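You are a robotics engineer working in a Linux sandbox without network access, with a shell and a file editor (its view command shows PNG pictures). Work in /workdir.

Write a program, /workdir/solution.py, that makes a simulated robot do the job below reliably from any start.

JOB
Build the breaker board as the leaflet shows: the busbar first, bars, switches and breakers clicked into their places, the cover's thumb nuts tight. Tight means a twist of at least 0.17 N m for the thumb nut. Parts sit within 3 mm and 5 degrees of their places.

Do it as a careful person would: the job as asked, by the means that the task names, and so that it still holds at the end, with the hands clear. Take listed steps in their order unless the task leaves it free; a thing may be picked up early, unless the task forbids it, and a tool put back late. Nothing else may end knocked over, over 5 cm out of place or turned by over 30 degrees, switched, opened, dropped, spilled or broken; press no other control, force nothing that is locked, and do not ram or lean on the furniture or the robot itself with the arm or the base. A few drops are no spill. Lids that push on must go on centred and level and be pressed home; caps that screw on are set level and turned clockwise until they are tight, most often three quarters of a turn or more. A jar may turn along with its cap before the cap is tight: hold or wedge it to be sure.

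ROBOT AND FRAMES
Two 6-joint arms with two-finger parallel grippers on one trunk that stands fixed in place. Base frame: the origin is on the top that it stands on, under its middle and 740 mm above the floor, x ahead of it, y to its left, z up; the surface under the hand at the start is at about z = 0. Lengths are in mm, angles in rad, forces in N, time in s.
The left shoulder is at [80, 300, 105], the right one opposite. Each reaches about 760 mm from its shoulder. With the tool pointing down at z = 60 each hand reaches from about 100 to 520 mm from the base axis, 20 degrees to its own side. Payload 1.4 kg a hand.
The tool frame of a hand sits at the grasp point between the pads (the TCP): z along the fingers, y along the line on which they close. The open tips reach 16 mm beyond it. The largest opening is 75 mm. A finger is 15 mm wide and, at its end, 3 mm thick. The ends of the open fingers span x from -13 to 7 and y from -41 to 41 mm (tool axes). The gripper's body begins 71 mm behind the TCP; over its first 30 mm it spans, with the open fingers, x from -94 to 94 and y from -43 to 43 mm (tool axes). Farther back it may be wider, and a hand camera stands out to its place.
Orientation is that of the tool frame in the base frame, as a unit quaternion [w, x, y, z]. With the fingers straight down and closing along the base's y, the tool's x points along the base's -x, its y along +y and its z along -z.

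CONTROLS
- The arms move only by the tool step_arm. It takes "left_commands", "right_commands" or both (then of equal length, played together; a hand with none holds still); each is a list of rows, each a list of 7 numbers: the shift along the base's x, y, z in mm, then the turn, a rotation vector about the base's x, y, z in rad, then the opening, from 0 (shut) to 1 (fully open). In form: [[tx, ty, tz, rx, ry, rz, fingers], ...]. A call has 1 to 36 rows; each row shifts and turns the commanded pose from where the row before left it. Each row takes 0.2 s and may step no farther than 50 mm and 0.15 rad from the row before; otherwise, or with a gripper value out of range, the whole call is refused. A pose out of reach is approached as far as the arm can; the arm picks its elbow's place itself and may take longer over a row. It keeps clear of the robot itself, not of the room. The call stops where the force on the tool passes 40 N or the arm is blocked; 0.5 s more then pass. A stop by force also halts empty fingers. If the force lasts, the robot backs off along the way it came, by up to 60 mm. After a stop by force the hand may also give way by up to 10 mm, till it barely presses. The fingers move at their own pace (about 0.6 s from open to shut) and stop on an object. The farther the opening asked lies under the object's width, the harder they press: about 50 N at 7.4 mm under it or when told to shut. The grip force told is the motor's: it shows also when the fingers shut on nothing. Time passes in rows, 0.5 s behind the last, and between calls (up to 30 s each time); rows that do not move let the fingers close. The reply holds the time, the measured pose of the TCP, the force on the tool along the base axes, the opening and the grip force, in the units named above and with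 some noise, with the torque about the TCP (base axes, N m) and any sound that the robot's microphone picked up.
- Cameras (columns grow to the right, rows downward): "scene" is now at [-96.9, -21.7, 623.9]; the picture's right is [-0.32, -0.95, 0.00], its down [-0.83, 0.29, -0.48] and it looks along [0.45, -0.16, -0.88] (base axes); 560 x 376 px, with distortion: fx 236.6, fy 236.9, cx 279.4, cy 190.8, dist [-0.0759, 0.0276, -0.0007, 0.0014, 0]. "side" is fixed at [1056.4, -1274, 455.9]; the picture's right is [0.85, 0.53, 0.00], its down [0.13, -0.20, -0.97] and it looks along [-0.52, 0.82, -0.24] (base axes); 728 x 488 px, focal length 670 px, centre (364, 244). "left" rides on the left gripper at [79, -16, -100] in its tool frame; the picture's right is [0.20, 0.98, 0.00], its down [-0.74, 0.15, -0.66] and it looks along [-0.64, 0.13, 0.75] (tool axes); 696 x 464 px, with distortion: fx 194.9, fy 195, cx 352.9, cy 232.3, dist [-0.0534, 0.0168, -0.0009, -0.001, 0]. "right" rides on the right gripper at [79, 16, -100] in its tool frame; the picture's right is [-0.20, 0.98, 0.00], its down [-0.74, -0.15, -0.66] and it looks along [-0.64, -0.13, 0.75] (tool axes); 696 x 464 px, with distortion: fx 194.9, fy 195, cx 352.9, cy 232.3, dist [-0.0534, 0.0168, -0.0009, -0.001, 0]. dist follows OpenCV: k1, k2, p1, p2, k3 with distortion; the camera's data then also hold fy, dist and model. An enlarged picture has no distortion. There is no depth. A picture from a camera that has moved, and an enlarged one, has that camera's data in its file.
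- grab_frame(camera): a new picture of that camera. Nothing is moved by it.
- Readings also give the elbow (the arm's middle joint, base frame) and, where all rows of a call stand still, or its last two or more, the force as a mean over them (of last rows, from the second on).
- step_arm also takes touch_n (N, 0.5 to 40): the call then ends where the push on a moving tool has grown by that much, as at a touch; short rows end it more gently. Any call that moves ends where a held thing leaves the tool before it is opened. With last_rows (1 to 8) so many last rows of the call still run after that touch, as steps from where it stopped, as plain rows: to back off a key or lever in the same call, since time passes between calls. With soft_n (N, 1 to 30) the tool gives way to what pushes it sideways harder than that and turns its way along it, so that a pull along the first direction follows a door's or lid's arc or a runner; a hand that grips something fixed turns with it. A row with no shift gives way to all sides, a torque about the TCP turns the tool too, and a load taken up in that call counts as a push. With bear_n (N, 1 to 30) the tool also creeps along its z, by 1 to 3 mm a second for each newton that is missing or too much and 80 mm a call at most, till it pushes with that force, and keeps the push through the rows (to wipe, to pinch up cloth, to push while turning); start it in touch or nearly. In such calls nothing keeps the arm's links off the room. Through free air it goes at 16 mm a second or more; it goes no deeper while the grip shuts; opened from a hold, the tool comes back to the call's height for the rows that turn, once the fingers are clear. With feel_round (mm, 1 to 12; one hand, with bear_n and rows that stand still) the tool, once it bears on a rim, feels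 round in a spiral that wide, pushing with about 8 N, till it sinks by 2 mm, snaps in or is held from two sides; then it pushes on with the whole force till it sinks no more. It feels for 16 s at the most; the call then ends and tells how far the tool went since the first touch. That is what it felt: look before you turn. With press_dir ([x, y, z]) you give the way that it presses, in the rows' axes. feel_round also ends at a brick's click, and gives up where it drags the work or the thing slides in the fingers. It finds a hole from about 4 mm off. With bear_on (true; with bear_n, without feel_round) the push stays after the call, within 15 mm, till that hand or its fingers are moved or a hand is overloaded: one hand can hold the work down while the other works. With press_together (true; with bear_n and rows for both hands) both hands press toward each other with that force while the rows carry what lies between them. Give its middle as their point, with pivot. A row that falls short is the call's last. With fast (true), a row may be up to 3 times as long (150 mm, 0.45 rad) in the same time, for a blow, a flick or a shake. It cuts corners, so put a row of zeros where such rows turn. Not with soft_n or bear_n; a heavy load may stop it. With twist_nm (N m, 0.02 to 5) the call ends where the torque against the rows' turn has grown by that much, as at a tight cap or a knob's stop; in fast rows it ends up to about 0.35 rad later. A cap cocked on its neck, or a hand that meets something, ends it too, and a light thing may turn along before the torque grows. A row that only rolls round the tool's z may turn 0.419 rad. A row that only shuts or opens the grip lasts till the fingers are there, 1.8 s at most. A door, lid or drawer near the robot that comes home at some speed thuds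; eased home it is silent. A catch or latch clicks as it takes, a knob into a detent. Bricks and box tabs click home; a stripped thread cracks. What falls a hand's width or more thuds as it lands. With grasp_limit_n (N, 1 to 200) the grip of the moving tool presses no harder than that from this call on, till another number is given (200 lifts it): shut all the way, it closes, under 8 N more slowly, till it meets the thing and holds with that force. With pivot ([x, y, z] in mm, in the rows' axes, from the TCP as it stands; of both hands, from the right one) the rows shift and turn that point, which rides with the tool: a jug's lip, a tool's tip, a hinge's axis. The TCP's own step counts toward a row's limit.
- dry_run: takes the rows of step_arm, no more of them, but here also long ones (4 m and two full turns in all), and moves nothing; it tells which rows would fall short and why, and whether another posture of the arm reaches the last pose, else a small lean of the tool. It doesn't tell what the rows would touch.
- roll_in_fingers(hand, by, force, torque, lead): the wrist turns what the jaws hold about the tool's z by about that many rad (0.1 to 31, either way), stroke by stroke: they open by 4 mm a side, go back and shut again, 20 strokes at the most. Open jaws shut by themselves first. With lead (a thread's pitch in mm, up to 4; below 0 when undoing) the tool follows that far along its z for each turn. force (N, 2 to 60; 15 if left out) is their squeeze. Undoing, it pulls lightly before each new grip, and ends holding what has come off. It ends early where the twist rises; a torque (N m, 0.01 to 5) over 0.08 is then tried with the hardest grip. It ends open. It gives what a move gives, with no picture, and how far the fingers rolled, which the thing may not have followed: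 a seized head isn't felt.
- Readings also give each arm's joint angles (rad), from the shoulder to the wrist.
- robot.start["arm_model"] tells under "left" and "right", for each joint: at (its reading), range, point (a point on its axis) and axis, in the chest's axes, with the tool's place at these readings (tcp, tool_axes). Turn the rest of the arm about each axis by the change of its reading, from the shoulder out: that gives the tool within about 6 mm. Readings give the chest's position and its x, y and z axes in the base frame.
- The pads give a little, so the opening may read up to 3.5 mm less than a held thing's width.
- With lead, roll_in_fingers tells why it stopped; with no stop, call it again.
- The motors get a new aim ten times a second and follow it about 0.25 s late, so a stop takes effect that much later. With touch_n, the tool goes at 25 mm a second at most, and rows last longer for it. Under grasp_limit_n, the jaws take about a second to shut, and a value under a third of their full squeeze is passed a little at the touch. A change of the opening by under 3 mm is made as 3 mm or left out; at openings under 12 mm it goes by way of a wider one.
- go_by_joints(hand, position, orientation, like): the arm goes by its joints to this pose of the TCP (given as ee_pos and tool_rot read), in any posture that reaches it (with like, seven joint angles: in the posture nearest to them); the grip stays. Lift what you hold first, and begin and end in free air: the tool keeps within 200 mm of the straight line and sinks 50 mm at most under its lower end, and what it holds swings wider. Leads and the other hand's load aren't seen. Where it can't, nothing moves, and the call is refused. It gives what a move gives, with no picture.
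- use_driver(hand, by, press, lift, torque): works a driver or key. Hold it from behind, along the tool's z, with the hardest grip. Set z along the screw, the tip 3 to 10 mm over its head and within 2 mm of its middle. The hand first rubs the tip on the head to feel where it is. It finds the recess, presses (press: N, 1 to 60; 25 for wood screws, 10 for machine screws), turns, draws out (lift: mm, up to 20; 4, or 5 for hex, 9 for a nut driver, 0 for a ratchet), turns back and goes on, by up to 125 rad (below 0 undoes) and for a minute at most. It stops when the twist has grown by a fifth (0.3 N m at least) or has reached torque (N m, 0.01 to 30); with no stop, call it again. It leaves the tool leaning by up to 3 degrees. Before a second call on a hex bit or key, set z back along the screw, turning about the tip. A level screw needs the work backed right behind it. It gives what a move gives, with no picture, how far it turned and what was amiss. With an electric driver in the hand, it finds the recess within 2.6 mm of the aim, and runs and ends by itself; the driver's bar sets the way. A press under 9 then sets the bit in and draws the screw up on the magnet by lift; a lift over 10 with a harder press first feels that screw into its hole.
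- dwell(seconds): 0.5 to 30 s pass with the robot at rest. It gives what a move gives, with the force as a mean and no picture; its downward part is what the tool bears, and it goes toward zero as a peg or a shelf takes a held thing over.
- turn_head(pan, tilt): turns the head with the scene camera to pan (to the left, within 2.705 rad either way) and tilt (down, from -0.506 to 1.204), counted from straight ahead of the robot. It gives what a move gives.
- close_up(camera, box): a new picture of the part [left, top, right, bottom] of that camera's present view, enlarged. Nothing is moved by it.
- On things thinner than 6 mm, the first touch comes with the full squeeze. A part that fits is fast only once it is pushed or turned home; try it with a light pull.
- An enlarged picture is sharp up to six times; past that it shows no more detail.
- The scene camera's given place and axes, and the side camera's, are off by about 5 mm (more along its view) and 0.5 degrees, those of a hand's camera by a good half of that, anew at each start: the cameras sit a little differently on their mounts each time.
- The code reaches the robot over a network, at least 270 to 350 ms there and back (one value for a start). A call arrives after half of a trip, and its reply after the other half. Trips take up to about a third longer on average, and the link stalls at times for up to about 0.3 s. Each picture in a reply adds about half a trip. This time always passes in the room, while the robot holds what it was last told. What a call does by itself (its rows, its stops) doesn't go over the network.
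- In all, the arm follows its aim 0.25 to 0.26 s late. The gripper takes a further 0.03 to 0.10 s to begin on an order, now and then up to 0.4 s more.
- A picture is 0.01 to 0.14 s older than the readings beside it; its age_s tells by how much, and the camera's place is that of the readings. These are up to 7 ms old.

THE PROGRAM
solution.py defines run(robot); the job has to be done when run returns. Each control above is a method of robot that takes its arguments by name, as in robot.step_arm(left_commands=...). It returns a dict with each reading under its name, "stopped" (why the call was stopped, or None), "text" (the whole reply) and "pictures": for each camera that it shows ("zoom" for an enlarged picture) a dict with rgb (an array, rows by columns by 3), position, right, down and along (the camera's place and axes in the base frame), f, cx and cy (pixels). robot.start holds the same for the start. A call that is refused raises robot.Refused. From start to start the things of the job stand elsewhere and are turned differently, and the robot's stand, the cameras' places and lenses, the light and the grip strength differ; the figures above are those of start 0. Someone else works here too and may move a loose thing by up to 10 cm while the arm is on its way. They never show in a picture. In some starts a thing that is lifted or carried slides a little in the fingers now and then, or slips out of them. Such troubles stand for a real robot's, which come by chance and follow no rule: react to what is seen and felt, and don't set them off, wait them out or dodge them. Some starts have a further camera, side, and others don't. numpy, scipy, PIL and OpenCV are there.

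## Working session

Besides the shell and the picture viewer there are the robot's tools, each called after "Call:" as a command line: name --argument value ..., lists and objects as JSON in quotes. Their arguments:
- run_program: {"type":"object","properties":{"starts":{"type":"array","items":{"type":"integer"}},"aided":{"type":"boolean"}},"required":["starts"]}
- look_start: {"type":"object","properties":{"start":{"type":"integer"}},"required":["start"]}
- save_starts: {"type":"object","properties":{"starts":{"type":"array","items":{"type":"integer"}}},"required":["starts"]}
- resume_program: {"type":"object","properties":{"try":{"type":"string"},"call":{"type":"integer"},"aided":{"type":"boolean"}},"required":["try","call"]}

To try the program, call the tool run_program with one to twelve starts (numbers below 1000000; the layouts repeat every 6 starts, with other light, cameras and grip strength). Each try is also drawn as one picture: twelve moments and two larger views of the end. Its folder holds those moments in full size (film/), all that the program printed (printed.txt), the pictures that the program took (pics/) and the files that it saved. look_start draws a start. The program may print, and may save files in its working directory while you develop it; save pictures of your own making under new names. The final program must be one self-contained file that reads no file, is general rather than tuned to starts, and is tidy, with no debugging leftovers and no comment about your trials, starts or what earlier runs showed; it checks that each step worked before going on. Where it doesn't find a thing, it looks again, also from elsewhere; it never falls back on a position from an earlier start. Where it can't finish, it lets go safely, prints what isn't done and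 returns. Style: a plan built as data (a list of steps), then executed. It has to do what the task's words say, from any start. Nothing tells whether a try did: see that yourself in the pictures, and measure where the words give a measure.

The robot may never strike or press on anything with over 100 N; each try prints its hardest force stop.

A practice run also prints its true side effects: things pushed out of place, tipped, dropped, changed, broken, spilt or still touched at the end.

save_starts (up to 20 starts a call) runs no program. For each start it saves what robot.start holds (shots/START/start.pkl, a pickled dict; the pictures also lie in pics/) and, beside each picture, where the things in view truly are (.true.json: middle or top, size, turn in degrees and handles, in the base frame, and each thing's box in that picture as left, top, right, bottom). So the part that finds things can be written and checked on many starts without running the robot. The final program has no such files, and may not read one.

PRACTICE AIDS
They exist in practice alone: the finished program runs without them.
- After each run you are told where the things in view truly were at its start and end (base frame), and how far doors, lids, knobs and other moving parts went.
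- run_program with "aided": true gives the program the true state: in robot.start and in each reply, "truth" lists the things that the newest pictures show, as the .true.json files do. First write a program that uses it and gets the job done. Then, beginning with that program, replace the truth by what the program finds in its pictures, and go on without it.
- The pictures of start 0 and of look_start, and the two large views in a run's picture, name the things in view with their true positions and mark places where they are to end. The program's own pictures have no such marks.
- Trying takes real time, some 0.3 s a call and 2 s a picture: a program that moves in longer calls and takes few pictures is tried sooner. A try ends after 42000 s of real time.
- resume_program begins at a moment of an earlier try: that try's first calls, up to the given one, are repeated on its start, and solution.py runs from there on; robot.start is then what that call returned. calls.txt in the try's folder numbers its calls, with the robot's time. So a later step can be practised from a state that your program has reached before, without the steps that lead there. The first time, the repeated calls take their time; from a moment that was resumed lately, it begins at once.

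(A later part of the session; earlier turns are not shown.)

```bash
cd /workdir && cat src/e_arm.py src/f_world.py
```

```text
# ---------------------------------------------------------------- arms

FRICTION = vec(4, 22, 16, 13, 14, 14) / 1000       # how far each joint trails its command, rad
STIFFNESS = vec(80, 85, 72, 10, 10, 10) * 1000     # N mm / rad
FULL_OPENING = 75.0


class Trouble(Exception):
    """A step cannot be done this way."""


def tool_reading(reply, side):
    w, x, y, z = reply[side + '_tool_rot']
    return pose(Rotation.from_quat([x, y, z, w]).as_matrix(), reply[side + '_ee_pos'])


def zoom_on(robot, camera, view, points, most):
    """An enlarged picture of the part of a view that holds these points."""
    pixels = view.project(points)
    size = vec(view.width, view.height)
    half = size / 2 * min(1.0, max(1 / most, (np.ptp(pixels, axis=0) / size).max()))
    middle = np.clip((pixels.min(0) + pixels.max(0)) / 2, half, size - half)
    frame = [float(v) for v in (*np.maximum(middle - half, 0), *np.minimum(middle + half, size))]
    zoom = View(robot.close_up(camera=camera, box=frame)['pictures']['zoom'])
    zoom.T = view.T @ inv(view.told) @ zoom.told
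    return zoom


def panorama(robot, camera, T=None):
    """All that a camera sees, put together from nine enlarged pictures."""
    frame = View(robot.grab_frame(camera=camera)['pictures'][camera])
    tiles = []
    for i, j in sorted(itertools.product(range(3), repeat=2), key=lambda ij: abs(ij[0] - 1) + abs(ij[1] - 1)):
        part = (0.32 * vec(i, j, i, j) + (0, 0, 0.36, 0.36)) * ([frame.width, frame.height] * 2)
        tiles.append(robot.close_up(camera=camera, box=[float(v) for v in part.round(1)])['pictures']['zoom'])
    view = stitched(tiles)
    if T is not None:
        view.T = T @ inv(frame.told) @ view.told
    return view


class Arm:
    """One arm. It learns from its camera how its readings err, and leads its joints through their friction."""

    def __init__(self, robot, side):
        self.robot, self.side = robot, side
        self.chain = Chain(robot.start['arm_model'][side], vec(*robot.start['chest position']))
        self.mount = inv(tool_reading(robot.start, side)) @ View(robot.start['pictures'][side]).told
        self.eyes = []                              # where the camera was told to be, in the tool's frame as read
        self.errors = np.zeros(15)                  # six joints, the base's shift, the tool's shift and turn
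        self.spread = np.diag(np.r_[[0.015, 0.015, 0.015, 0.04, 0.04, 0.04], [8, 8, 2], np.zeros(6)] ** 2)
        self.lag = np.zeros(6)                      # command less reading, joint by joint
        self.grip = FULL_OPENING
        self.held, self.grasp, self.width_held = None, None, 0.0
        self.heard = collections.Counter()          # 'snap' as a catch takes, 'pop' as one lets go
        self.q = None
        self.read(robot.start)
        self.forget(1.0)
        self.home = self.q.copy()

    def read(self, reply):
        coarse = vec(*reply[self.side + '_joint angles'])[Chain.USED]
        T, J = self.chain.jacobian(coarse)
        fine = J[:3] * 0.0003 ** 2
        miss = vec(*reply[self.side + '_ee_pos']) - T[:3, 3]
        q = coarse + fine.T @ np.linalg.solve(fine @ J[:3].T + 0.1 ** 2 * np.eye(3), miss)
        if self.q is not None:
            self.forget(np.abs(q - self.q).max())
        self.q, self.reading = q, tool_reading(reply, self.side)
        self.stopped = bool(reply.get('stopped')) or 'hand out of reach' in reply.get('text', '')
        self.force = vec(*reply.get(self.side + '_mean force', reply[self.side + '_wrist_force']))
        self.torque = vec(*reply[self.side + '_torque'])
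        self.opening = reply[self.side + '_width']
        self.heard.update(re.findall('snap|pop', str(reply.get('heard'))))
        if self.held:
            self.held.T = self.tool() @ self.held.in_hand

    def forget(self, turned):
        """What was learned about the tool's local error fades as the joints turn."""
        keep = math.exp(-turned / 0.6 - 0.01)
        fade = np.r_[np.ones(9), np.full(6, keep)]
        self.errors *= fade
        self.spread *= np.outer(fade, fade)
        self.spread[9:, 9:] += (1 - keep ** 2) * doubt(1.5, 0.5)

    def tool(self, q=None):
        """Where the tool truly is."""
        T = self.chain.forward((self.q if q is None else q) + self.errors[:6])
        return moved(T, self.errors[6:9] + self.errors[9:12], self.errors[12:])

    def angles(self, T, near=None):
        """The readings at which the tool truly has the pose T."""
        bare = moved(T, -self.errors[6:9] - self.errors[9:12], -self.errors[12:])
        q = self.chain.inverse(bare, None if near is None else near + self.errors[:6])
        return None if q is None else q - self.errors[:6]

    def influence(self, point):
        """How the errors shift and turn a point that rides with the tool."""
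        T, J = self.chain.jacobian(self.q + self.errors[:6])
        carry = np.eye(6)
        carry[:3, 3:] = -skew(point - T[:3, 3])
        return carry @ np.hstack([J, np.eye(6)[:, :3], np.eye(6)])

    def hold(self, thing, grasp):
        self.held, self.grasp, self.width_held = thing, grasp, self.opening
        thing.in_hand = inv(self.tool()) @ thing.T

    def bodies(self):
        T = self.tool()
        return [(fingers_shape(round(self.opening)), T), (palm_shape(self.side), T)]

    def skeleton(self, q):
        """Points along the links, from the shoulder to the fingers."""
        T, points, _ = self.chain.links(q)
        joints = np.vstack([points[1:5], T[:3, 3]])
        return np.linspace(joints[:-1], joints[1:], 7).reshape(-1, 3)

    def room(self, T, near=None):
        """How far from their limits the joints are at a pose of the tool; below 0 where it is out of reach."""
        return self.chain.room(self.angles(T, near))

    def inward(self, T):
        return unit((self.chain.points[0] - T[:3, 3]) * (1, 1, 0))

    def lifted(self, T, height, near=None):
        """The pose so much higher; at the edge of its reach the tool leans outward as well."""
        axis = np.cross(UP, self.inward(T))
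        poses = (moved(T, height * UP, axis * lean) for lean in np.arange(0, 0.5, 0.035))
        return next((P for P in poses if self.room(P, near) > 0.025), T)

    def snap(self, *regions, most=4):
        """A picture from the hand once it has come to rest, and an enlarged one of each set of points."""
        for _ in range(5):
            view = View(self.robot.grab_frame(camera=self.side)['pictures'][self.side])
            eye = (inv(self.reading) @ view.told)[:3, 3]
            self.eyes.append(eye)
            if np.linalg.norm(eye - np.median(self.eyes, axis=0)) < 1.1:
                break
            self.squeeze(self.grip)
        view.T = self.tool() @ self.mount
        return [view] + [zoom_on(self.robot, self.side, view, points, most) for points in regions]

    def play(self, aims, grips=None, rest=1, free=True, **options):
        """Commands these joint angles one after the other."""
        expected, aim = self.q, self.q + self.lag
        grips = [self.grip] * len(aims) if grips is None else grips
        rows, T = [], self.chain.forward(aim)
        for aim, self.grip in zip(aims, grips):
            goal = self.chain.forward(aim)
            d, w = gap(T, goal)
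            count = int(max(np.linalg.norm(d) / 48, np.linalg.norm(w) / 0.145)) + 1
            rows += [[*map(float, d / count), *map(float, w / count), self.grip / FULL_OPENING]] * count
            T, expected = goal, np.clip(expected, aim - FRICTION, aim + FRICTION)
        rows += [[0.0] * 6 + [self.grip / FULL_OPENING]] * rest
        trust = np.clip(0.5 + 4 * np.ptp([self.q + self.lag, *aims], axis=0), 0, 0.9)
        for first in range(0, len(rows), 36):
            self.read(self.robot.step_arm(**{self.side + '_commands': rows[first:first + 36]}, **options))
            if self.stopped:
                self.lag = np.zeros(6)
            if self.held and self.opening < self.width_held - 3:
                self.held = None
                raise Trouble('a part has slipped out of the fingers')
            if self.stopped:
                return
        self.lag = aim - self.q
        if free:
            self.lag = np.clip(self.lag + trust * (self.q - expected), -1.6 * FRICTION, 1.6 * FRICTION)

    def deflection(self, force=(0, 0, 0), torque=(0, 0, 0)):
        """How far the commands must lead the joints for the tool to exert this force (N) and torque (N m)."""
        return self.chain.jacobian(self.q)[1].T @ np.r_[force, 1000 * np.asarray(torque)] / STIFFNESS

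    def lead(self, route):
        """Commands for a route of joint angles, each ahead of its joint by the friction."""
        lag, last, aims = np.clip(self.lag, -FRICTION, FRICTION), self.q.copy(), []
        for q in route:
            moving = np.abs(q - last) > 0.002
            lag = np.where(moving, FRICTION * np.sign(q - last), lag)
            last = np.where(moving, q, last)
            aims.append(last + lag)
        return aims

    def line(self, goal, step):
        """The joint angles along a straight line from the tool to the goal."""
        here, q, route = self.tool(), self.q, []
        d, w = gap(here, goal)
        count = int(max(np.linalg.norm(d), 300 * np.linalg.norm(w)) / step) + 1
        for k in range(count):
            q = self.angles(between(here, goal, (k + 1) / count), q)
            if self.chain.room(q) < -0.03:
                raise Trouble('the hand does not reach there')
            route.append(q)
        return route

    def slide(self, goal, step=12, **options):
        self.play(self.lead(self.line(goal, step)), **options)

    def rise(self, height):
        self.slide(self.lifted(self.tool(), height, self.q), 8)

    def squeeze(self, opening):
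        self.play([self.q + self.lag], [min(opening, FULL_OPENING)], rest=2, free=False)

    def tipped(self, q, rise):
        """The angles q with the shoulder alone turned so that the tool rises by so many mm."""
        rate = self.chain.jacobian(q)[1][2, 1]
        return q + np.eye(6)[1] * rise / rate

    def dip(self, depth, push=4.0):
        """Lowers the tool by the shoulder alone, which keeps its line best, till it is down or is pushed back."""
        goal = self.tool()[2, 3] - depth
        for _ in range(5):
            drop = min(self.tool()[2, 3] - goal, 13)
            step, lag = self.tipped(self.q, -drop) - self.q, 0.2 * self.lag
            lag[1] = max(FRICTION[1], self.lag[1] * np.sign(step[1])) * np.sign(step[1])
            rows = int(drop) // 2 + 1
            self.play([self.q + lag + step * (k + 1) / rows for k in range(rows)], rest=2, free=False)
            if self.tool()[2, 3] < goal + 1 or self.force[2] > push or self.stopped:
                break

    def press(self, force):
        self.play([self.q + self.deflection(force=-force * UP)], rest=2, free=False)

    def twist(self, torque):
        """Twists clockwise about the upright, a little at a time; tells whether it meets with this torque."""
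        for _ in range(6):
            lead = self.deflection(torque=min(self.torque[2] - 1.3 * torque, 0) * UP)
            self.play([self.q + self.lag + lead], rest=3, free=False)
            log('    twist', np.round(100 * self.torque), self.force)  #DBG
            if self.torque[2] > torque:
                return True
        return False

    def relax(self):
        self.play(np.linspace(self.q + self.lag, self.q, 7)[1:], rest=2, free=False)

    def line_up(self, goal, weights, above):
        """Settles so far above a goal that a dip will take the tool through it."""
        q = self.angles(goal, self.q)
        if self.chain.room(q) < 0:
            raise Trouble('the hand does not reach there')
        hover = self.tool(self.tipped(q, above))
        d, w = gap(self.tool(), hover)
        if np.linalg.norm(d) > 4 or np.linalg.norm(w) > 0.03:
            self.slide(hover, 6)
        swing = self.chain.jacobian(q)[1][:, 1]
        level = np.eye(6) - np.outer(swing / swing[2], np.eye(6)[2])
        return self.settle(hover, np.vstack([weights @ level, np.eye(6)[2] / (0.7 * above)]))

    def settle(self, goal, weights, tries=16):
        """Nudges as few joints as it takes till the weighted miss from the goal is small; tells whether it is."""
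        for k in range(tries + 1):
            miss = weights @ np.concatenate(gap(self.tool(), goal))
            if np.linalg.norm(miss) < max(1, 0.25 * (k - 2)):
                return True
            if k == tries or self.stopped or np.linalg.norm(self.force) > 16:
                return False
            J = weights @ self.chain.jacobian(self.q + self.errors[:6])[1]
            options = []
            for chosen in itertools.product((0, 1), repeat=6):
                A = J * chosen
                step = np.linalg.solve(A.T @ A + 100 * np.eye(6), A.T @ miss)
                scatter = 0.0015 ** 2 * (A * A).sum()
                options.append((((miss - A @ step) ** 2).sum() + scatter, chosen, step))
            _, chosen, step = min(options[1:], key=lambda option: option[0])
            way = np.sign(step)
            ahead = np.maximum(self.lag * way, 0.8 * FRICTION)
            self.play([self.q + np.where(chosen, step + way * ahead, 0.2 * self.lag)])


def tolerance(tool, frame, shifts, turns):
    """Weights for a miss of the tool, from what a frame that rides with it may be off: mm and degrees, own axes."""
    carry = np.eye(6)
    carry[:3, 3:] = -skew(frame[:3, 3] - tool[:3, 3])
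    own = np.kron(np.eye(2), frame[:3, :3].T)
    return np.diag(1 / np.r_[np.ones(3) * shifts, np.radians(np.ones(3) * turns)]) @ own @ carry


# ---------------------------------------------------------------- what stands where

WORK_AREA = ((-50, -650), (900, 350))
TABLE_SAMPLES = table_grid((100, -500), (600, 200), 10).reshape(-1, 3)
HEAD_POSES = [(-0.3, 1.05), (-0.7, 0.95), (0.2, 1.1)]
MAP_CELL = 10


class Thing:
    """A rigid thing, where it is thought to be, and how surely."""

    def __init__(self, kind, T, shifts, turns):
        self.kind, self.shape = kind, kind.shape
        self.in_hand, self.shifted, self.on_board = None, False, False
        self.rest_at(T, shifts, turns)

    def rest_at(self, T, shifts, turns):
        """It rests at this pose, give or take so many mm and degrees along the table."""
        self.T, self.cov = T, doubt((shifts, shifts, min(shifts, 0.3)), (min(turns, 0.2), min(turns, 0.2), turns))

    def upright(self):
        return self.T[2, 2] > 0.8

    def corners(self, margin=0.0):
        spans = zip(self.shape.low - margin, self.shape.high + margin)
        return apply(self.T, list(itertools.product(*spans)))

    def regions(self, margin):
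        """What to enlarge to see it well: all of a small thing, both ends of a long one."""
        if self.shape.high[0] < 50:
            return [self.corners(margin)]
        spans = list(zip(self.shape.low - margin, self.shape.high + margin))[1:]
        return [apply(self.T, list(itertools.product((end - 25, end + 25), *spans))) for end in (-75, 75)]


class World:
    """The things on the table and the two arms."""

    def __init__(self, robot, wanted):
        self.robot = robot
        self.arms = [Arm(robot, side) for side in ('right', 'left')]
        self.arms[0].home[0] -= 1.1 * self.arms[0].chain.axes[0][2]
        self.stand = stand_shape()
        self.wanted = collections.Counter(wanted)   # the loose things by kind
        self.board, self.fixed, self.loose = None, [], []
        self.built = []                             # the names and places of the parts that are built in
        self.handled = None                         # the kind that was taken last, and so may have fallen
        self.elbow_room = None
        self.mishaps = []                           # the sides and tool poses of moves that went wrong

    def bodies(self, *leave_out):
        return [(self.stand, np.eye(4))] + [(t.shape, t.T) for t in self.fixed + self.loose if t not in leave_out]

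    def hiding(self, *things):
        """All that may stand between a camera and these things."""
        return self.bodies(*things) + [body for arm in self.arms for body in arm.bodies()]

    def handiest(self, tool):
        return max(self.arms, key=lambda arm: arm.room(tool))

    def missing(self):
        return self.wanted - collections.Counter(t.kind.name for t in self.loose)

    def build_in(self, thing, place, merge):
        """A part has reached its place on the board; a merged one becomes part of the board's shape."""
        self.loose.remove(thing)
        self.wanted[thing.kind.name] -= 1
        self.built.append((thing.kind.name, place))
        if merge:
            self.board.shape = Shape(self.board.shape.solids + [s.shifted(place) for s in thing.shape.solids], 3.0)
        else:
            thing.rest_at(self.board.T @ shift(*place), 0.5, 0.3)
            self.fixed.append(thing)

    # ---- looking over the table

    def head_view(self, pan, tilt):
        self.robot.turn_head(pan=pan, tilt=tilt)
        view = panorama(self.robot, 'scene')
        view.even_out(TABLE_SAMPLES)
        return view

    def find_fixed(self, view):
        """The leaflet and the board. The board's pose as the head sees it defines the frame of all else."""
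        for kind in (KINDS['leaflet'], KINDS['board']):
            if not any(t.kind is kind for t in self.fixed):
                fits = spot(view, kind, kind.rests[0], WORK_AREA, self.hiding())
                log('find', kind.name, [round(f.score, 2) for f in fits])  #DBG
                if fits and fits[0].score > kind.least_afar:
                    self.fixed.append(Thing(kind, kind.levelled(fits[0].T), 0.02, 0.01))
        self.board = next((t for t in self.fixed if t.kind.name == 'board'), None)

    def find_loose(self, view):
        """First what stands upright, then what may have fallen over."""
        for fallen, kind in itertools.product((False, True), KINDS.values()):
            while self.missing()[kind.name] and (fallen or kind is not self.handled):
                rests = kind.rests if fallen else kind.rests[:1]
                fits = best_first(f for rest in rests for f in spot(view, kind, rest, WORK_AREA, self.hiding()))
                log('find', kind.name, [(round(f.score, 2), f.T[:2, 3].round().tolist(), f.T[2, :3].round().tolist()) for f in fits[:3]])  #DBG
                if not fits or fits[0].score < kind.least_afar:
                    break
                self.loose.append(Thing(kind, kind.levelled(fits[0].T), 4, 1.5 if kind.folds < 3 else 12))

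    def map_table(self, view):
        """Notes how far each place is from the table's edges and from things that are no part of the job."""
        places = table_grid(*WORK_AREA, MAP_CELL)
        rays = places.reshape(-1, 3) - view.T[:3, 3]
        owner = cast(self.bodies(), view.T[:3, 3], rays / np.linalg.norm(rays, axis=1, keepdims=True))[3]
        known = cv2.dilate((owner >= 0).reshape(places.shape[:2]).astype(np.uint8), np.ones((3, 3)))
        pixels = view.project(places)
        bare = (tint_gap(view.sample(pixels), vec(*TABLE)) < 0.13 ** 2) & view.inside(pixels)
        free = np.pad(cv2.medianBlur((bare | known).astype(np.uint8), 3), 1)
        self.elbow_room = MAP_CELL * cv2.distanceTransform(free, cv2.DIST_L2, 3)[1:-1, 1:-1]

    def survey(self):
        """Finds everything anew; what stays missing is sought with the head turned elsewhere."""
        self.loose = [thing for thing in self.loose if thing.on_board]
        for head in HEAD_POSES:
            view = self.head_view(*head)
            self.find_fixed(view)
            self.find_loose(view)
            if self.elbow_room is None:
                self.map_table(view)
            if self.board and not self.missing():
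                return

    # ---- measuring with the hands' cameras

    def find_mount(self, arm):
        """Measures where the hand's camera sits, by the open fingers in its picture."""
        fingers, T = fingers_shape(arm.opening, 1.0), arm.tool()
        views = arm.snap(apply(T, [(0, -40, 20), (0, 40, 20), (0, 0, -35)]), most=3.5)
        cov = doubt(3.5, 0.05) + doubt(0, 0.25, views[0].T[:3, 3] - T[:3, 3])
        starts = [T] + search(views[0], fingers, [T], cov, 16)
        rough = [fit_pose(views[:1], fingers, T, cov, start=S, reaches=(12, 8, 5, 3)) for S in starts]
        fit = best_first(fit_pose(views[1:], fingers, T, cov, start=f.T, reaches=(8, 5, 3)) for f in rough)[0]
        if fit.score > 0.3:
            arm.mount = inv(fit.T) @ views[0].T
        log('mount', arm.side, round(fit.score, 2), arm.mount[:3, 3])  #DBG
        return fit.score > 0.3

    def match(self, views, thing, cov, guesses=()):
        """Fits a thing near its expected pose; where that is unsure, several matches are weighed."""
        shape, others, wide = thing.shape, self.hiding(thing), views[0]
        far = np.linalg.norm(apply(thing.T, shape.middle) - wide.T[:3, 3])
        blur = math.sqrt(np.trace(cov[:3, :3])) / far
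        fit_in = lambda some, start, *reaches: fit_pose(some, shape, thing.T, cov, others, start, reaches, 600)
        starts = [thing.T, *guesses]
        if blur * wide.focal[0] > 3:
            slid = search(wide, shape, starts, cov, min(40, int(2.5 * blur * wide.focal[0])), others)
            fits = best_first(fit_in([wide], T, 10, 6, 3) for T in starts + slid)
            starts = [thing.T] + [f.T for f in fits[:2]]
            for view in views[1:2] if shape.radius < 70 else ():
                starts += search(view, shape, [thing.T], cov, min(70, int(2.5 * blur * view.focal[0])), others, 2)
            fits = best_first(fit_in(views, T, 10, 6, 4, 3) for T in distinct(starts))
            if fits and thing.kind.period:
                starts = [fits[0].T @ shift(k * thing.kind.period, 0, 0) for k in (-2, -1, 1, 2)]
                fits += best_first(fit_in(views, T, 7, 4, 3) for T in starts)
            if len(fits) > 1:
                misses = [np.concatenate(gap(thing.T, f.T)) for f in fits]
                doubts = 4 * discord(wide, shape, [f.T for f in fits], others)
                doubts += [miss @ np.linalg.solve(cov, miss) / 120 for miss in misses]
                fits = [fits[np.argmax(np.exp(-doubts) * [f.score for f in fits])]]
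        else:
            fits = best_first(fit_in([wide], T, 5, 3) for T in starts)
            fits = best_first(fit_in(views, f.T, 7, 4, 3) for f in fits[:1])
        log('   match', thing.kind.name, [(round(f.score, 2), f.count) for f in fits[:1]], fits and d6(thing.T, fits[0].T))  #DBG
        return fits[0] if fits and fits[0].score > thing.kind.least_near else None

    def sight(self, arm, views, thing):
        """Finds a resting thing in the hand's pictures, and corrects both its pose and the arm's errors."""
        H = arm.influence(thing.T[:3, 3])
        prior = H @ arm.spread @ H.T + thing.cov
        fit = self.match(views, thing, prior)
        if fit is None:
            return None
        loose, sharp = np.linalg.inv(prior), np.linalg.inv(fit.cov)
        temper = np.linalg.inv(np.eye(6) + (sharp - loose) @ doubt(0.12, 0.08))
        after = np.linalg.inv(loose + temper @ (sharp - loose))
        offset = after @ temper @ sharp @ np.concatenate(gap(thing.T, fit.T))
        if offset @ loose @ offset > 60 and thing in self.loose:
            log('   surprise', round(offset @ loose @ offset))  #DBG
            return None
        gain = arm.spread @ H.T @ loose
        arm.errors -= gain @ offset
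        arm.spread -= gain @ (prior - after) @ gain.T
        own = thing.cov @ loose @ offset
        thing.T = moved(thing.T, own[:3], own[3:])
        if arm.held:
            arm.held.T = arm.tool() @ arm.held.in_hand
        for view in views:
            view.T = arm.tool() @ arm.mount
        return fit

    def sight_held(self, arm, views, slip, guesses=()):
        """Measures how the held thing sits between the fingers; it may have slid by about 2 * slip mm."""
        thing, T = arm.held, arm.tool()
        axes = np.kron(np.eye(2), T[:3, :3])
        pivot = T[:3, :3].T @ (apply(T, (0, 0, 10)) - thing.T[:3, 3])
        cov = axes @ doubt((2 * slip, 0.7, 2 * slip), (1.0, 3 * slip, 1.0), pivot) @ axes.T
        fit = self.match(views, thing, cov, guesses)
        if fit:
            thing.T, thing.in_hand = fit.T, inv(T) @ fit.T
        return fit
```

```bash
cd /workdir && cat src/g_plan.py
```

```text
# ---------------------------------------------------------------- finding grasps, free places and ways

APPROACH = 45.0
JAW_PLAY, TIGHT_PLAY = 16.0, 7.0


def nearness(shape, T, bodies, enough):
    """The distance from a posed shape to the bodies and to the table, up to 'enough'."""
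    for other, at in bodies:
        enough = separation(shape, T, other, at, enough)
    return enough


def shortfall(value, least, ample):
    """A cost that grows from 0 to 4 as a margin shrinks from ample to the least that will do."""
    return math.inf if value < least else 4 * max(0.0, (ample - value) / (ample - least))


def posture_cost(world, arm, q, tool):
    """How near a posture comes to the other arm at rest, and to poses at which something has gone wrong."""
    other = next(a for a in world.arms if a is not arm)
    apart = np.linalg.norm(arm.skeleton(q)[:, None] - other.skeleton(other.home), axis=2).min()
    misses = [gap(tool, T) for side, T in world.mishaps if side == arm.side]
    failures = sum(np.linalg.norm(d) < 30 and np.linalg.norm(w) < 0.3 for d, w in misses)
    return shortfall(apart, 165, 200) + (3 * failures if failures < 2 else math.inf)


def share_seen(shape, T, eye, bodies):
    """How much of a posed shape the bodies leave in sight."""
    rays = apply(T, shape.skin[::len(shape.skin) // 30 + 1]) - eye
    far = np.linalg.norm(rays, axis=1)
    return np.mean(cast(bodies, eye, rays / far[:, None])[0] > far - 1)


def pick_cost(world, arm, thing, T, grasp):
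    """How awkward it is to take the thing, or to leave it, at the pose T with this grasp."""
    tool = T @ grasp.T
    q = arm.angles(tool) if grasp.suits(T) else None
    cost = shortfall(arm.chain.room(q), 0.03, 0.15)
    if cost == math.inf:
        return cost
    back = tool @ shift(0, 0, -APPROACH)
    cost += shortfall(arm.room(back, q), 0.02, 0.06)
    cost += posture_cost(world, arm, q, tool)
    if cost == math.inf:
        return cost
    others, palm = world.bodies(thing), palm_shape(arm.side)
    fingers = fingers_shape(round(grasp.width + JAW_PLAY))
    for at in (tool, back):
        cost += shortfall(nearness(fingers, at, others, 8), 2.5, 8)
        cost += shortfall(nearness(palm, at, others + [(thing.shape, T)], min(20, height_of(palm, at))), 6, 20)
    return cost + shortfall(share_seen(thing.shape, T, (back @ arm.mount)[:3, 3], others), 0.3, 0.85)


def seat_cost(world, arm, thing, tool, width, approach):
    """How awkward it is to work at this pose of the tool, and to come to it from so far away."""
    q, above = arm.angles(tool), moved(tool, approach)
    cost = shortfall(arm.chain.room(q), 0.06, 0.25)
    if cost < math.inf:
        cost += shortfall(arm.room(above, q), 0.03, 0.1)
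    if cost < math.inf:
        others = world.bodies(thing)
        cost += shortfall(nearness(palm_shape(arm.side), tool, others, 18), 6, 18)
        cost += shortfall(nearness(fingers_shape(round(width + 8)), tool, others, 0.5), 0, 0.5)
    return cost


Option = collections.namedtuple('Option', 'cost arm grasp start end')


def cheapest(options):
    return min((o for o in options if o.cost < math.inf), key=lambda o: o.cost, default=None)


def fittings(world, thing, seat, approach):
    """The arms and grasps with which a thing can be put into its place, the best first."""
    found = []
    for arm, grasp in itertools.product(world.arms, thing.kind.fitting):
        ends = [seat @ twin for twin in thing.kind.twins]
        found.append(cheapest(Option(grasp.cost + seat_cost(world, arm, thing, end @ grasp.T, grasp.width, approach),
                                     arm, grasp, None, end) for end in ends))
    return sorted(filter(None, found), key=lambda o: o.cost)


def taking(world, thing, T, option):
    """The option with the best of the thing's like poses at T to start from."""
    return cheapest(option._replace(cost=option.cost + pick_cost(world, option.arm, thing, T @ twin, option.grasp),
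                                    start=T @ twin) for twin in thing.kind.twins)


def direct_move(world, thing, options):
    best = None
    for option in options:
        if best is None or option.cost < best.cost:
            best = cheapest(filter(None, [best, taking(world, thing, thing.T, option)]))
    return best


def free_places(world, thing, near):
    """Points of the table with room for the thing, by their distance from a point."""
    places = table_grid(*WORK_AREA, MAP_CELL)[::3, ::3]
    size = np.linalg.norm(thing.shape.high[:2])
    places = places[world.elbow_room[::3, ::3] > size + 10]
    room = np.min([shape.distance(apply(inv(T), places + 8 * UP)) for shape, T in world.bodies(thing)], axis=0)
    places = places[room > thing.shape.high[:2].min() + 30]
    return places[np.argsort(np.linalg.norm(places - near, axis=1))]


def best_place(world, thing, holds, rest, next_holds, worst):
    """The best hold and free place to put a thing into one of its rests, and to take it again from there."""
    best, tried = Option(math.inf, None, None, None, None), 0
    shoulder = (next_holds or holds)[0].arm.chain.points[0]
    for place in free_places(world, thing, thing.T[:3, 3] * (1, 1, 0)):
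        out = place - shoulder
        if not 190 < np.linalg.norm(out[:2]) < 480:
            continue
        for swing in sorted(np.arange(-6, 7) / 2, key=abs):
            end = flat_pose(*place[:2], math.atan2(out[1], out[0]) + swing) @ rest
            cost = shortfall(nearness(thing.shape, end, world.bodies(thing), 40), 18, 40) + tried / 10
            cost += np.linalg.norm(place - thing.T[:3, 3]) / 150
            if cost < math.inf and next_holds:
                cost += min(worst, *(2 * pick_cost(world, o.arm, thing, end, o.grasp) for o in next_holds))
            for hold in holds:
                if cost + hold.cost < best.cost:
                    total = cost + hold.cost + pick_cost(world, hold.arm, thing, end, hold.grasp)
                    best = min(best, hold._replace(cost=total, end=end), key=lambda o: o.cost)
        tried += 1
        if best.cost < holds[0].cost + tried / 10:
            break
    return cheapest([best])


def setting_down(world, thing, holds, then=()):
    """How to put a thing down: upright for the options 'then', or else lying so that it can be stood up next."""
    kind = thing.kind
    for rest in kind.rests:
        usable = sorted((hold for hold in holds if hold.grasp.suits(rest)), key=lambda o: o.cost)[:6]
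        if rest is not kind.rests[0]:
            then = [Option(0, arm, grasp, None, None) for arm in world.arms for grasp in kind.moving
                    if grasp.suits(rest) and grasp.suits(kind.rests[0])]
        move = usable and best_place(world, thing, usable, rest, then, math.inf if thing.upright() else 6)
        if move or thing.upright() and then:
            return move or None


def shifting_move(world, thing, then):
    """A move that brings the thing to where the option 'then' can take it, or a stage nearer to that."""
    holds = [taking(world, thing, thing.T, Option(grasp.cost, arm, grasp, None, None))
             for grasp in thing.kind.moving for arm in world.arms]
    return setting_down(world, thing, list(filter(None, holds)), [then])


def clearance(world, arm, q, enough=30.0):
    """How near the hand at the angles q, and its load, come to anything."""
    T = arm.tool(q)
    moving = [(fingers_shape(round(arm.grip if arm.held is None else arm.opening)), T), (palm_shape(arm.side), T)]
    if arm.held:
        moving.append((arm.held.shape, T @ arm.held.in_hand))
    others = world.bodies(arm.held) + [body for a in world.arms if a is not arm for body in a.bodies()]
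    for shape, at in moving:
        enough = nearness(shape, at, others, min(enough, height_of(shape, at)))
    return enough


def way_up(arm, q, height):
    """The joint angles on the way straight up to a height; the tool leans outward where it must."""
    T = arm.tool(q)
    route, lean = [q], 0.0
    count = math.ceil((height - T[2, 3]) / 20)
    for k in range(count):
        while True:
            goal = moved(T, UP * (height - T[2, 3]) * (k + 1) / count, np.cross(UP, arm.inward(T)) * lean)
            q = arm.angles(goal, route[-1])
            if arm.chain.room(q) > min(0.06, arm.chain.room(route[0])):
                break
            lean += 0.035
            if lean > 1.0:
                return None
        route.append(q)
    return route


def way_to(world, arm, end):
    """Up, across and down to the joint angles 'end', along the lowest way that keeps clear of everything."""
    margins = [min(22, clearance(world, arm, q)) for q in (arm.q, end)]
    lowest, ways = min(arm.tool()[2, 3], arm.tool(end)[2, 3]), []
    for height in (0, 70, 95, 120, 145, 170, 200, 230, 260, 300):
        if 0 < height < lowest + 8:
            continue
        up, down = way_up(arm, arm.q, height), way_up(arm, end, height)
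        if not (up and down):
            continue
        count = int(np.abs((down[-1] - up[-1]) / (0.05, 0.05, 0.07, 0.1, 0.1, 0.1)).max()) + 1
        across = list(np.linspace(up[-1], down[-1], count + 1))
        needs = [(q, min(22, margins[0] + 3 * k, margins[1] + 3 * (count - k))) for k, q in enumerate(across)]
        needs += [(q, margin - 2) for route, margin in zip((up, down), margins) for q in route[1:-1]]
        spare = min(clearance(world, arm, q, need + 1) - need for q, need in needs)
        ways.append((spare, up[1:-1] + across + down[-2::-1]))
        if spare > -1:
            break
    spare, route = max(ways, key=lambda way: way[0], default=(-math.inf, None))
    log('   travel', arm.side, arm.tool(end)[:3, 3].round(), 'height', height, 'spare', round(spare, 1), 'margins', np.round(margins))  #DBG
    if spare < -12:
        raise Trouble('there is no free way')
    return route


def travel(world, arm, end):
    if arm.chain.room(end) < 0:
        raise Trouble('the hand does not reach there')
    for _ in range(2):
        arm.play(arm.lead(way_to(world, arm, end)), rest=3)
        d, w = gap(arm.tool(), arm.tool(end))
        if np.linalg.norm(d) < 25 and np.linalg.norm(w) < 0.12:
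            return
    raise Trouble('the arm was stopped on its way')
```

```bash
cd /workdir && cat src/h_hand.py src/i_job.py
```

```text
# ---------------------------------------------------------------- taking things and putting them down

def park(world, arm):
    if np.abs(arm.q - arm.home).max() > 0.1:
        travel(world, arm, arm.home)


def go(world, arm, tool):
    """Brings one hand to a pose, with the other one out of its way."""
    for other in world.arms:
        if other is not arm:
            park(world, other)
    travel(world, arm, arm.angles(tool))


def sight_neighbours(world, arm, view, point, *leave_out):
    for other in world.loose:
        if other not in leave_out and other.shape.distance(apply(inv(other.T), [point]))[0] < 70:
            world.sight(arm, [view], other)


def inspect(world, arm, thing):
    views = arm.snap(*thing.regions(12))
    if thing.on_board:
        sight_board(world, arm, views)
    if not world.sight(arm, views, thing):
        thing.on_board = False
        raise Trouble(f'the {thing.kind.name} is not where it was')
    return views


def take(world, thing, option):
    arm, grasp = option.arm, option.grasp
    thing.T, world.handled = option.start, thing.kind
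    tool = lambda back: thing.T @ grasp.T @ shift(0, 0, -back)
    arm.grip = min(FULL_OPENING, grasp.width + (TIGHT_PLAY if thing.on_board else JAW_PLAY))
    go(world, arm, tool(APPROACH) if arm.room(tool(APPROACH)) > 0.01 else arm.lifted(tool(0), 25))
    views = inspect(world, arm, thing)
    if thing.kind.folds == 1 and way_round(views[0], thing.shape, thing.T, world.hiding(thing)) < -0.15:
        thing.T = thing.T @ turn(0, 0, math.pi)
        raise Trouble(f'the {thing.kind.name} stands the other way round')
    sight_neighbours(world, arm, views[0], apply(tool(0), (0, 0, FINGERTIP)), thing)
    arm.slide(tool(28))
    arm.settle(tool(28), tolerance(tool(28), tool(28), (5, 2.5, 6), 3), 4)
    inspect(world, arm, thing)
    arm.slide(tool(0), 6)
    there = arm.settle(tool(0), tolerance(tool(0), tool(0), (1.5, 1, 1.2), (1.5, 2, 1.5)))
    log('  at grasp', d6(tool(0), arm.tool()), arm.force)  #DBG
    if not there:
        raise Trouble(f'the fingers do not get round the {thing.kind.name}')
    arm.squeeze(0)
    if not -3.5 < arm.opening - grasp.width < 3:
        raise Trouble(f'the fingers missed the {thing.kind.name}')
    arm.hold(thing, grasp)
    thing.on_board = False


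def lift(world, arm):
    thing = arm.held
    arm.rise(25)
    guesses = [thing.T @ turn(arm.grasp.lean, 0, 0)] if arm.grasp.lean else ()
    if not world.sight_held(arm, arm.snap(*thing.regions(8)), 1.5, guesses):
        raise Trouble(f'the {thing.kind.name} does not sit well in the fingers')
    log('  in hand', d6(inv(arm.grasp.T), thing.in_hand), arm.opening)  #DBG


def let_go(arm, play):
    """Opens the fingers by so much and draws them off the thing."""
    arm.held = None
    arm.squeeze(arm.opening + play)
    back = arm.tool() @ shift(0, 0, -25)
    arm.slide(back if arm.room(back, arm.q) > 0.02 else arm.lifted(arm.tool(), 25, arm.q), 8)


def put_down(world, arm, place):
    thing = arm.held
    tool = lambda height: moved(place, height * UP) @ inv(thing.in_hand)
    go(world, arm, arm.lifted(tool(0), 22))
    views = arm.snap(*thing.regions(8))
    world.sight_held(arm, views, 1.5)
    sight_neighbours(world, arm, views[0], place[:3, 3], thing)
    arm.slide(tool(4), 6)
    arm.dip(7, 2.5)
    log('  put down', d6(place, thing.T), arm.force)  #DBG
    thing.rest_at(thing.kind.levelled(thing.T), 3, 2)
    arm.relax()
    let_go(arm, JAW_PLAY)
    inspect(world, arm, thing)
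    thing.rest_at(thing.kind.levelled(thing.T), 4, 1.5)


# ---------------------------------------------------------------- putting parts into their places

TRIAL_OFFSETS = [(0, 0), (0, 0), (0, 0.9), (0, -0.9), (0.9, 0), (-0.9, 0),
                 (1.1, 1.1), (-1.1, -1.1), (1.1, -1.1), (-1.1, 1.1)]
NUT_TWIST = 0.32


def sight_board(world, arm, views):
    """Measures where the hand is, by the board and by the cover if that is on."""
    seen = [world.sight(arm, views[:1], thing) for thing in world.fixed if thing.kind.name == 'cover']
    if not any(seen + [world.sight(arm, views, world.board)]):
        raise Trouble('the board is not seen from the hand')


def look(world, arm, slip=0.4):
    """Measures the board and the held part in the same pictures."""
    views = arm.snap(*arm.held.regions(14))
    sight_board(world, arm, views)
    if not (world.sight_held(arm, views, slip) or world.sight_held(arm, views, 4)):
        raise Trouble('the part is not seen in the fingers')


def height_over(seat, thing):
    """How far the higher end of a part is above its seat."""
    return apply(inv(seat) @ thing.T, [(a * thing.shape.high[0], 0, 0) for a in (-1, 1)])[:, 2].max()


def lower_in(world, arm, seat, gates, offset):
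    """Takes the held part down through each tight spot, lining it up just above; tells whether it got through."""
    thing = arm.held
    turns = (1.2, min(1.5, 50 / thing.shape.high[0]), min(0.5, 30 / thing.shape.high[0]))
    turns = (2, 2, 20) if thing.kind.folds > 2 else turns
    for gate, bottom in zip(gates, [min(a - 3, b + 3) for a, b in zip(gates, gates[1:])] + [-2]):
        through = lambda: height_over(seat, thing) < gate - (3.5 if thing.shape.radius < 25 else min(1.5, gate / 8))
        if through():
            continue
        entry = seat @ shift(*offset, gate)
        for again in (True, False):
            tool = entry @ inv(thing.in_hand)
            lined = arm.line_up(tool, tolerance(tool, entry, (0.4, 0.4, 9), turns), 4 if gate == gates[0] else 2.5)
            log('  lined', lined, d6(seat, thing.T))  #DBG
            if again:
                look(world, arm)
        arm.dip(height_over(seat, thing) - bottom)
        look(world, arm)
        log('  dipped', d6(seat, thing.T), arm.force)  #DBG
        if not through():
            return False
    return True


def press(arm, most):
    """Pushes the held part down harder and harder, till a click is heard."""
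    snaps = arm.heard['snap']
    for force in range(10, most + 1, 5):
        arm.press(force)
        log('  press', force, arm.force, arm.torque)  #DBG
        if arm.heard['snap'] > snaps or arm.stopped:
            break
    arm.relax()


def lay(world, arm, seat, snaps):
    press(arm, 25 if arm.held.kind.name == 'busbar' else 10)
    look(world, arm)
    log('  laid', d6(seat, arm.held.T), height_over(seat, arm.held))  #DBG
    return height_over(seat, arm.held) < 5


def click(world, arm, seat, snaps):
    if arm.heard['snap'] == snaps:
        press(arm, 45)
    else:
        arm.relax()
    return arm.heard['snap'] > snaps


def leave_on_board(arm, T):
    thing, arm.held = arm.held, None
    thing.T, thing.cov, thing.on_board = T, doubt(1.2, (0.5, 0.5, 0.5 if thing.kind.folds < 3 else 12)), True


def stroke(world, arm, nut, seat, tilt):
    """The joint angles along the longest clockwise turn of the hand round a nut."""
    out = -arm.inward(seat)
    frame = flat_pose(*seat[:2, 3], math.atan2(out[1], out[0]), seat[2, 3])
    hold, others = Grasp((0, 0, 7), NUT_WIDTH, 0, tilt, 0, 0).T, world.bodies(nut)
    halves = [], []
    for way, route in zip((1, -1), halves):
        for angle in np.arange(17) * 0.1 * way:
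            tool = frame @ turn(0, 0, angle) @ hold
            q = arm.angles(tool, route[-1] if route else None)
            if arm.chain.room(q) < 0.1 or nearness(palm_shape(arm.side), tool, others, 15) < 15:
                break
            route.append(q)
    return halves[0][:0:-1] + halves[1]


def screw(world, arm, seat, snaps):
    """Runs the nut down, stroke by stroke, with a grip so light that it slips before the thread can suffer."""
    nut = arm.held
    press(arm, 10)
    strokes = [stroke(world, arm, nut, seat, tilt) for tilt in (0, 10, 20, 30)]
    route = next(s for s in strokes if len(s) >= max(map(len, strokes)) - 2)
    if len(route) < 5:
        raise Trouble('there is no room to turn the nut')
    leave_on_board(arm, seat @ shift(0, 0, 2))
    place, turned = lambda: int(np.argmin([np.abs(q - arm.q).max() for q in route])), 0.0
    while turned < 7 * math.tau:
        arm.squeeze(NUT_WIDTH + 18)
        arm.play(arm.lead(route[place()::-1]))
        arm.settle(arm.tool(route[0]), np.diag([0.5, 0.5, 0.5, 20, 20, 10]), 3)
        if np.linalg.norm(gap(arm.tool(), arm.tool(route[0]))[0]) > 8:
            raise Trouble('the hand is caught at the nut')
        arm.squeeze(NUT_WIDTH - 3)
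        log('  grip', arm.opening, arm.tool()[:3, 3] - seat[:3, 3])  #DBG
        if arm.opening < NUT_WIDTH - 2:
            raise Trouble('the nut is not on its stud')
        arm.play(arm.lead(route[1:]), free=False, twist_nm=0.25)
        turned += 0.1 * max(place(), 3)
        log('  turned', round(turned, 1), arm.force, np.round(100 * arm.torque), arm.tool()[:3, 3] - seat[:3, 3])  #DBG
        if (arm.stopped or arm.torque[2] > 0.2) and arm.twist(NUT_TWIST):
            arm.relax()
            return True
    raise Trouble('the nut does not get tight')


def range_error(arm, seat, gate):
    """A small part's distance from the camera is unsure; resting on its gate shows how far off that puts it."""
    eye, part = apply(inv(seat), [(arm.tool() @ arm.mount)[:3, 3], arm.held.T[:3, 3]])
    return np.clip((part - eye)[:2] * (part[2] - gate) / (part - eye)[2], -2, 2)


def bring(world, arm, step, seat):
    over = lambda aside, height: seat @ shift(aside, 0, height) @ inv(arm.held.in_hand)
    go(world, arm, over(2 * step.aside, step.rise))
    look(world, arm, 1.5)
    arm.slide(over(step.aside, step.gates[0] + 7), 6)


def install(world, arm, step, seat):
    thing = arm.held
    snaps, aim = arm.heard['snap'], vec(step.aside / 15, 0)
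    for offset in TRIAL_OFFSETS:
        look(world, arm)
        if not lower_in(world, arm, seat, step.gates, aim + offset):
            if thing.shape.radius < 25:
                aim = range_error(arm, seat, step.gates[0])
        elif step.fasten(world, arm, seat, snaps):
            if arm.held:
                leave_on_board(arm, seat)
            let_go(arm, TIGHT_PLAY)
            return
        arm.slide(moved(arm.tool(), 5 * UP))
    raise Trouble(f'the {thing.kind.name} does not go in')


def press_home(world):
    """If a catch has been heard to let go, presses on the clicked parts, the last first, till it has taken again."""
    clicked = [(KINDS[name].pushing, place) for name, place in world.built if KINDS[name].pushing]
    undone = lambda: len(clicked) - sum(arm.heard['snap'] - arm.heard['pop'] for arm in world.arms)
    for pushing, place in reversed(clicked):
        if undone() <= 0:
            break
        tool = world.board.T @ shift(*place) @ pushing.T
        arm = world.handiest(tool)
        arm.grip = pushing.width
        go(world, arm, arm.lifted(tool, 35))
        sight_board(world, arm, arm.snap())
        arm.line_up(tool, tolerance(tool, tool, (1, 1.5, 9), 2), 6)
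        arm.dip(9)
        log('  press home', place, d6(tool, arm.tool()))  #DBG
        press(arm, 45)
        arm.rise(35)
    world.arms[0].heard['snap'] += undone()


def check_seat(world, arm, thing, seat):
    views = arm.snap(*thing.regions(14))
    sight_board(world, arm, views)
    if not world.sight(arm, views, thing):
        raise Trouble(f'the {thing.kind.name} is not seen in its place')
    d, w = gap(seat, thing.T)
    w = w[:2] if thing.kind.folds > 2 else w
    log('  seated', thing.kind.name, d6(seat, thing.T))  #DBG
    if np.linalg.norm(d) > 3 or np.linalg.norm(w) > math.radians(5):
        raise Trouble(f'the {thing.kind.name} does not sit in its place')


# ---------------------------------------------------------------- the job

Step = collections.namedtuple('Step', 'part place rise aside gates fasten')

# place: on the board. rise, aside: where the part comes from. gates: heights over the place where it gets tight.
PLAN = [
    Step('busbar', (0, -36.4, 4), 40, 0, (10,), lay),
    Step('blue neutral bar', (-48, 64, 18), 30, 0, (5.5,), click),
    Step('green earth bar', (48, 64, 18), 30, 0, (5.5,), click),
    Step('black main switch', (-72, 0, 25.5), 32, 5, (4.7,), click),
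    Step('orange safety switch', (-36, 0, 25.5), 32, 6, (4.7,), click),
    Step('red breaker', (-9, 0, 25.5), 32, 6, (4.7,), click),
    Step('yellow breaker', (9, 0, 25.5), 32, 6, (4.7,), click),
    Step('yellow breaker', (27, 0, 25.5), 32, 6, (4.7,), click),
    Step('blue breaker', (45, 0, 25.5), 32, 6, (4.7,), click),
    Step('blue breaker', (63, 0, 25.5), 32, 6, (4.7,), click),
    Step('green breaker', (81, 0, 25.5), 32, 4, (16.2, 4.7), click),
    Step('cover', (0, 0, 12.2), 100, 0, (18.5, 13.4, 9.8), lay),
    Step('thumb nut', (-102, -62, 76.5), 30, 0, (11.5,), screw),
    Step('thumb nut', (102, 62, 76.5), 30, 0, (11.5,), screw),
]
ATTEMPTS = 8


def choose(world, step):
    """The part to take next and its move: into its place if that goes well, else to a handier spot."""
    things = [t for t in world.loose if t.kind.name == step.part]
    if not things:
        raise Trouble(f'no {step.part} is in sight')
    approach = world.board.T[:3, :3] @ (2 * step.aside, 0, step.rise)
    options = fittings(world, things[0], world.board.T @ shift(*step.place), approach)
    if not options:
        raise Trouble(f'the place of the {step.part} cannot be reached')
    for thing in things:
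        if thing.on_board:
            start = min((thing.T @ twin for twin in thing.kind.twins), key=lambda T: np.abs(T - options[0].end).sum())
            return options[0]._replace(start=start), thing, True
    moves = [(direct_move(world, t, options), t, True) for t in things]
    moves = [m for m in moves if m[0]]
    if not any(move.cost < options[0].cost + 5 or thing.shifted for move, thing, _ in moves):
        shifts = [(shifting_move(world, t, options[0]), t, False) for t in things]
        moves += [(move._replace(cost=move.cost + 2), thing, False) for move, thing, _ in shifts if move]
    if not moves:
        world.mishaps.clear()
        raise Trouble(f'the {step.part} cannot be grasped')
    return min(moves, key=lambda m: m[0].cost)


def move_part(world, step):
    """Takes the step's part into its place, or to a spot from where that can be done."""
    move, thing, direct = choose(world, step)
    log('MOVE', step.part, thing.T[:2, 3], describe(move), 'direct' if direct else move.end[:2, 3])  #DBG
    arm, in_place = move.arm, thing.on_board
    world.mishaps.append((arm.side, move.start @ move.grasp.T))
    take(world, thing, move)
    if not in_place:
        lift(world, arm)
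    world.mishaps[-1] = (arm.side, move.end @ move.grasp.T)
    if direct:
        if not in_place:
            bring(world, arm, step, move.end)
        install(world, arm, step, move.end)
        check_seat(world, arm, thing, move.end)
        world.build_in(thing, step.place, thing.kind.name.endswith(('switch', 'breaker')))
    else:
        thing.shifted = True
        put_down(world, arm, move.end)
    world.mishaps.pop()


def carry_out(world, step):
    checkpoint(step)  #DBG
    for _ in range(6):
        if (step.part, step.place) not in world.built:
            move_part(world, step)
    if (step.part, step.place) not in world.built:
        raise Trouble(f'the {step.part} cannot be brought within reach')
    if step.fasten is click:
        press_home(world)


def withdraw(world):
    """Leaves both hands empty and clear of everything."""
    for arm in world.arms:
        if np.abs(arm.q - arm.home).max() > 0.1:
            if not arm.held:
                arm.squeeze(max(arm.grip, arm.opening + TIGHT_PLAY))
            arm.rise(25)
        if arm.held:
            move = setting_down(world, arm.held, [Option(0.0, arm, arm.grasp, None, None)])
            if move is None:
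                raise Trouble(f'there is no room to put the {arm.held.kind.name} down')
            put_down(world, arm, move.end)
        park(world, arm)


def persist(world, action, *details):
    """Tries an action till it works, starting afresh each time; returns why it doesn't, or None."""
    for attempt in range(ATTEMPTS):
        try:
            if attempt:
                withdraw(world)
                world.survey()
            return action(world, *details)
        except (Trouble, world.robot.Refused) as trouble:
            log('TROUBLE', trouble)  #DBG
            reason = trouble
    return reason


def prepare(world):
    """Measures the hands' cameras, finds everything, and has a hand learn from the board how its readings err."""
    if world.elbow_room is None:
        for arm in world.arms:
            world.find_mount(arm)
            park(world, arm)
        world.survey()
    if not world.board:
        raise Trouble('the board is not in sight')
    tool = world.board.T @ Grasp((0, 0, 110), 0, 0, 6, 0, 0).T
    arm = world.handiest(tool)
    go(world, arm, tool)
    sight_board(world, arm, arm.snap())


def execute(world, plan):
    """Does the steps in their order; returns why it stopped short, or None."""
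    reason = persist(world, prepare)
    for step in plan:
        reason = reason or persist(world, carry_out, step)
    return reason


def run(robot):
    world = World(robot, [step.part for step in PLAN])
    reason = execute(world, PLAN)
    persist(world, withdraw)
    if reason:
        print(f'Not done, since {reason}:', ', '.join(step.part for step in PLAN[len(world.built):]))
```

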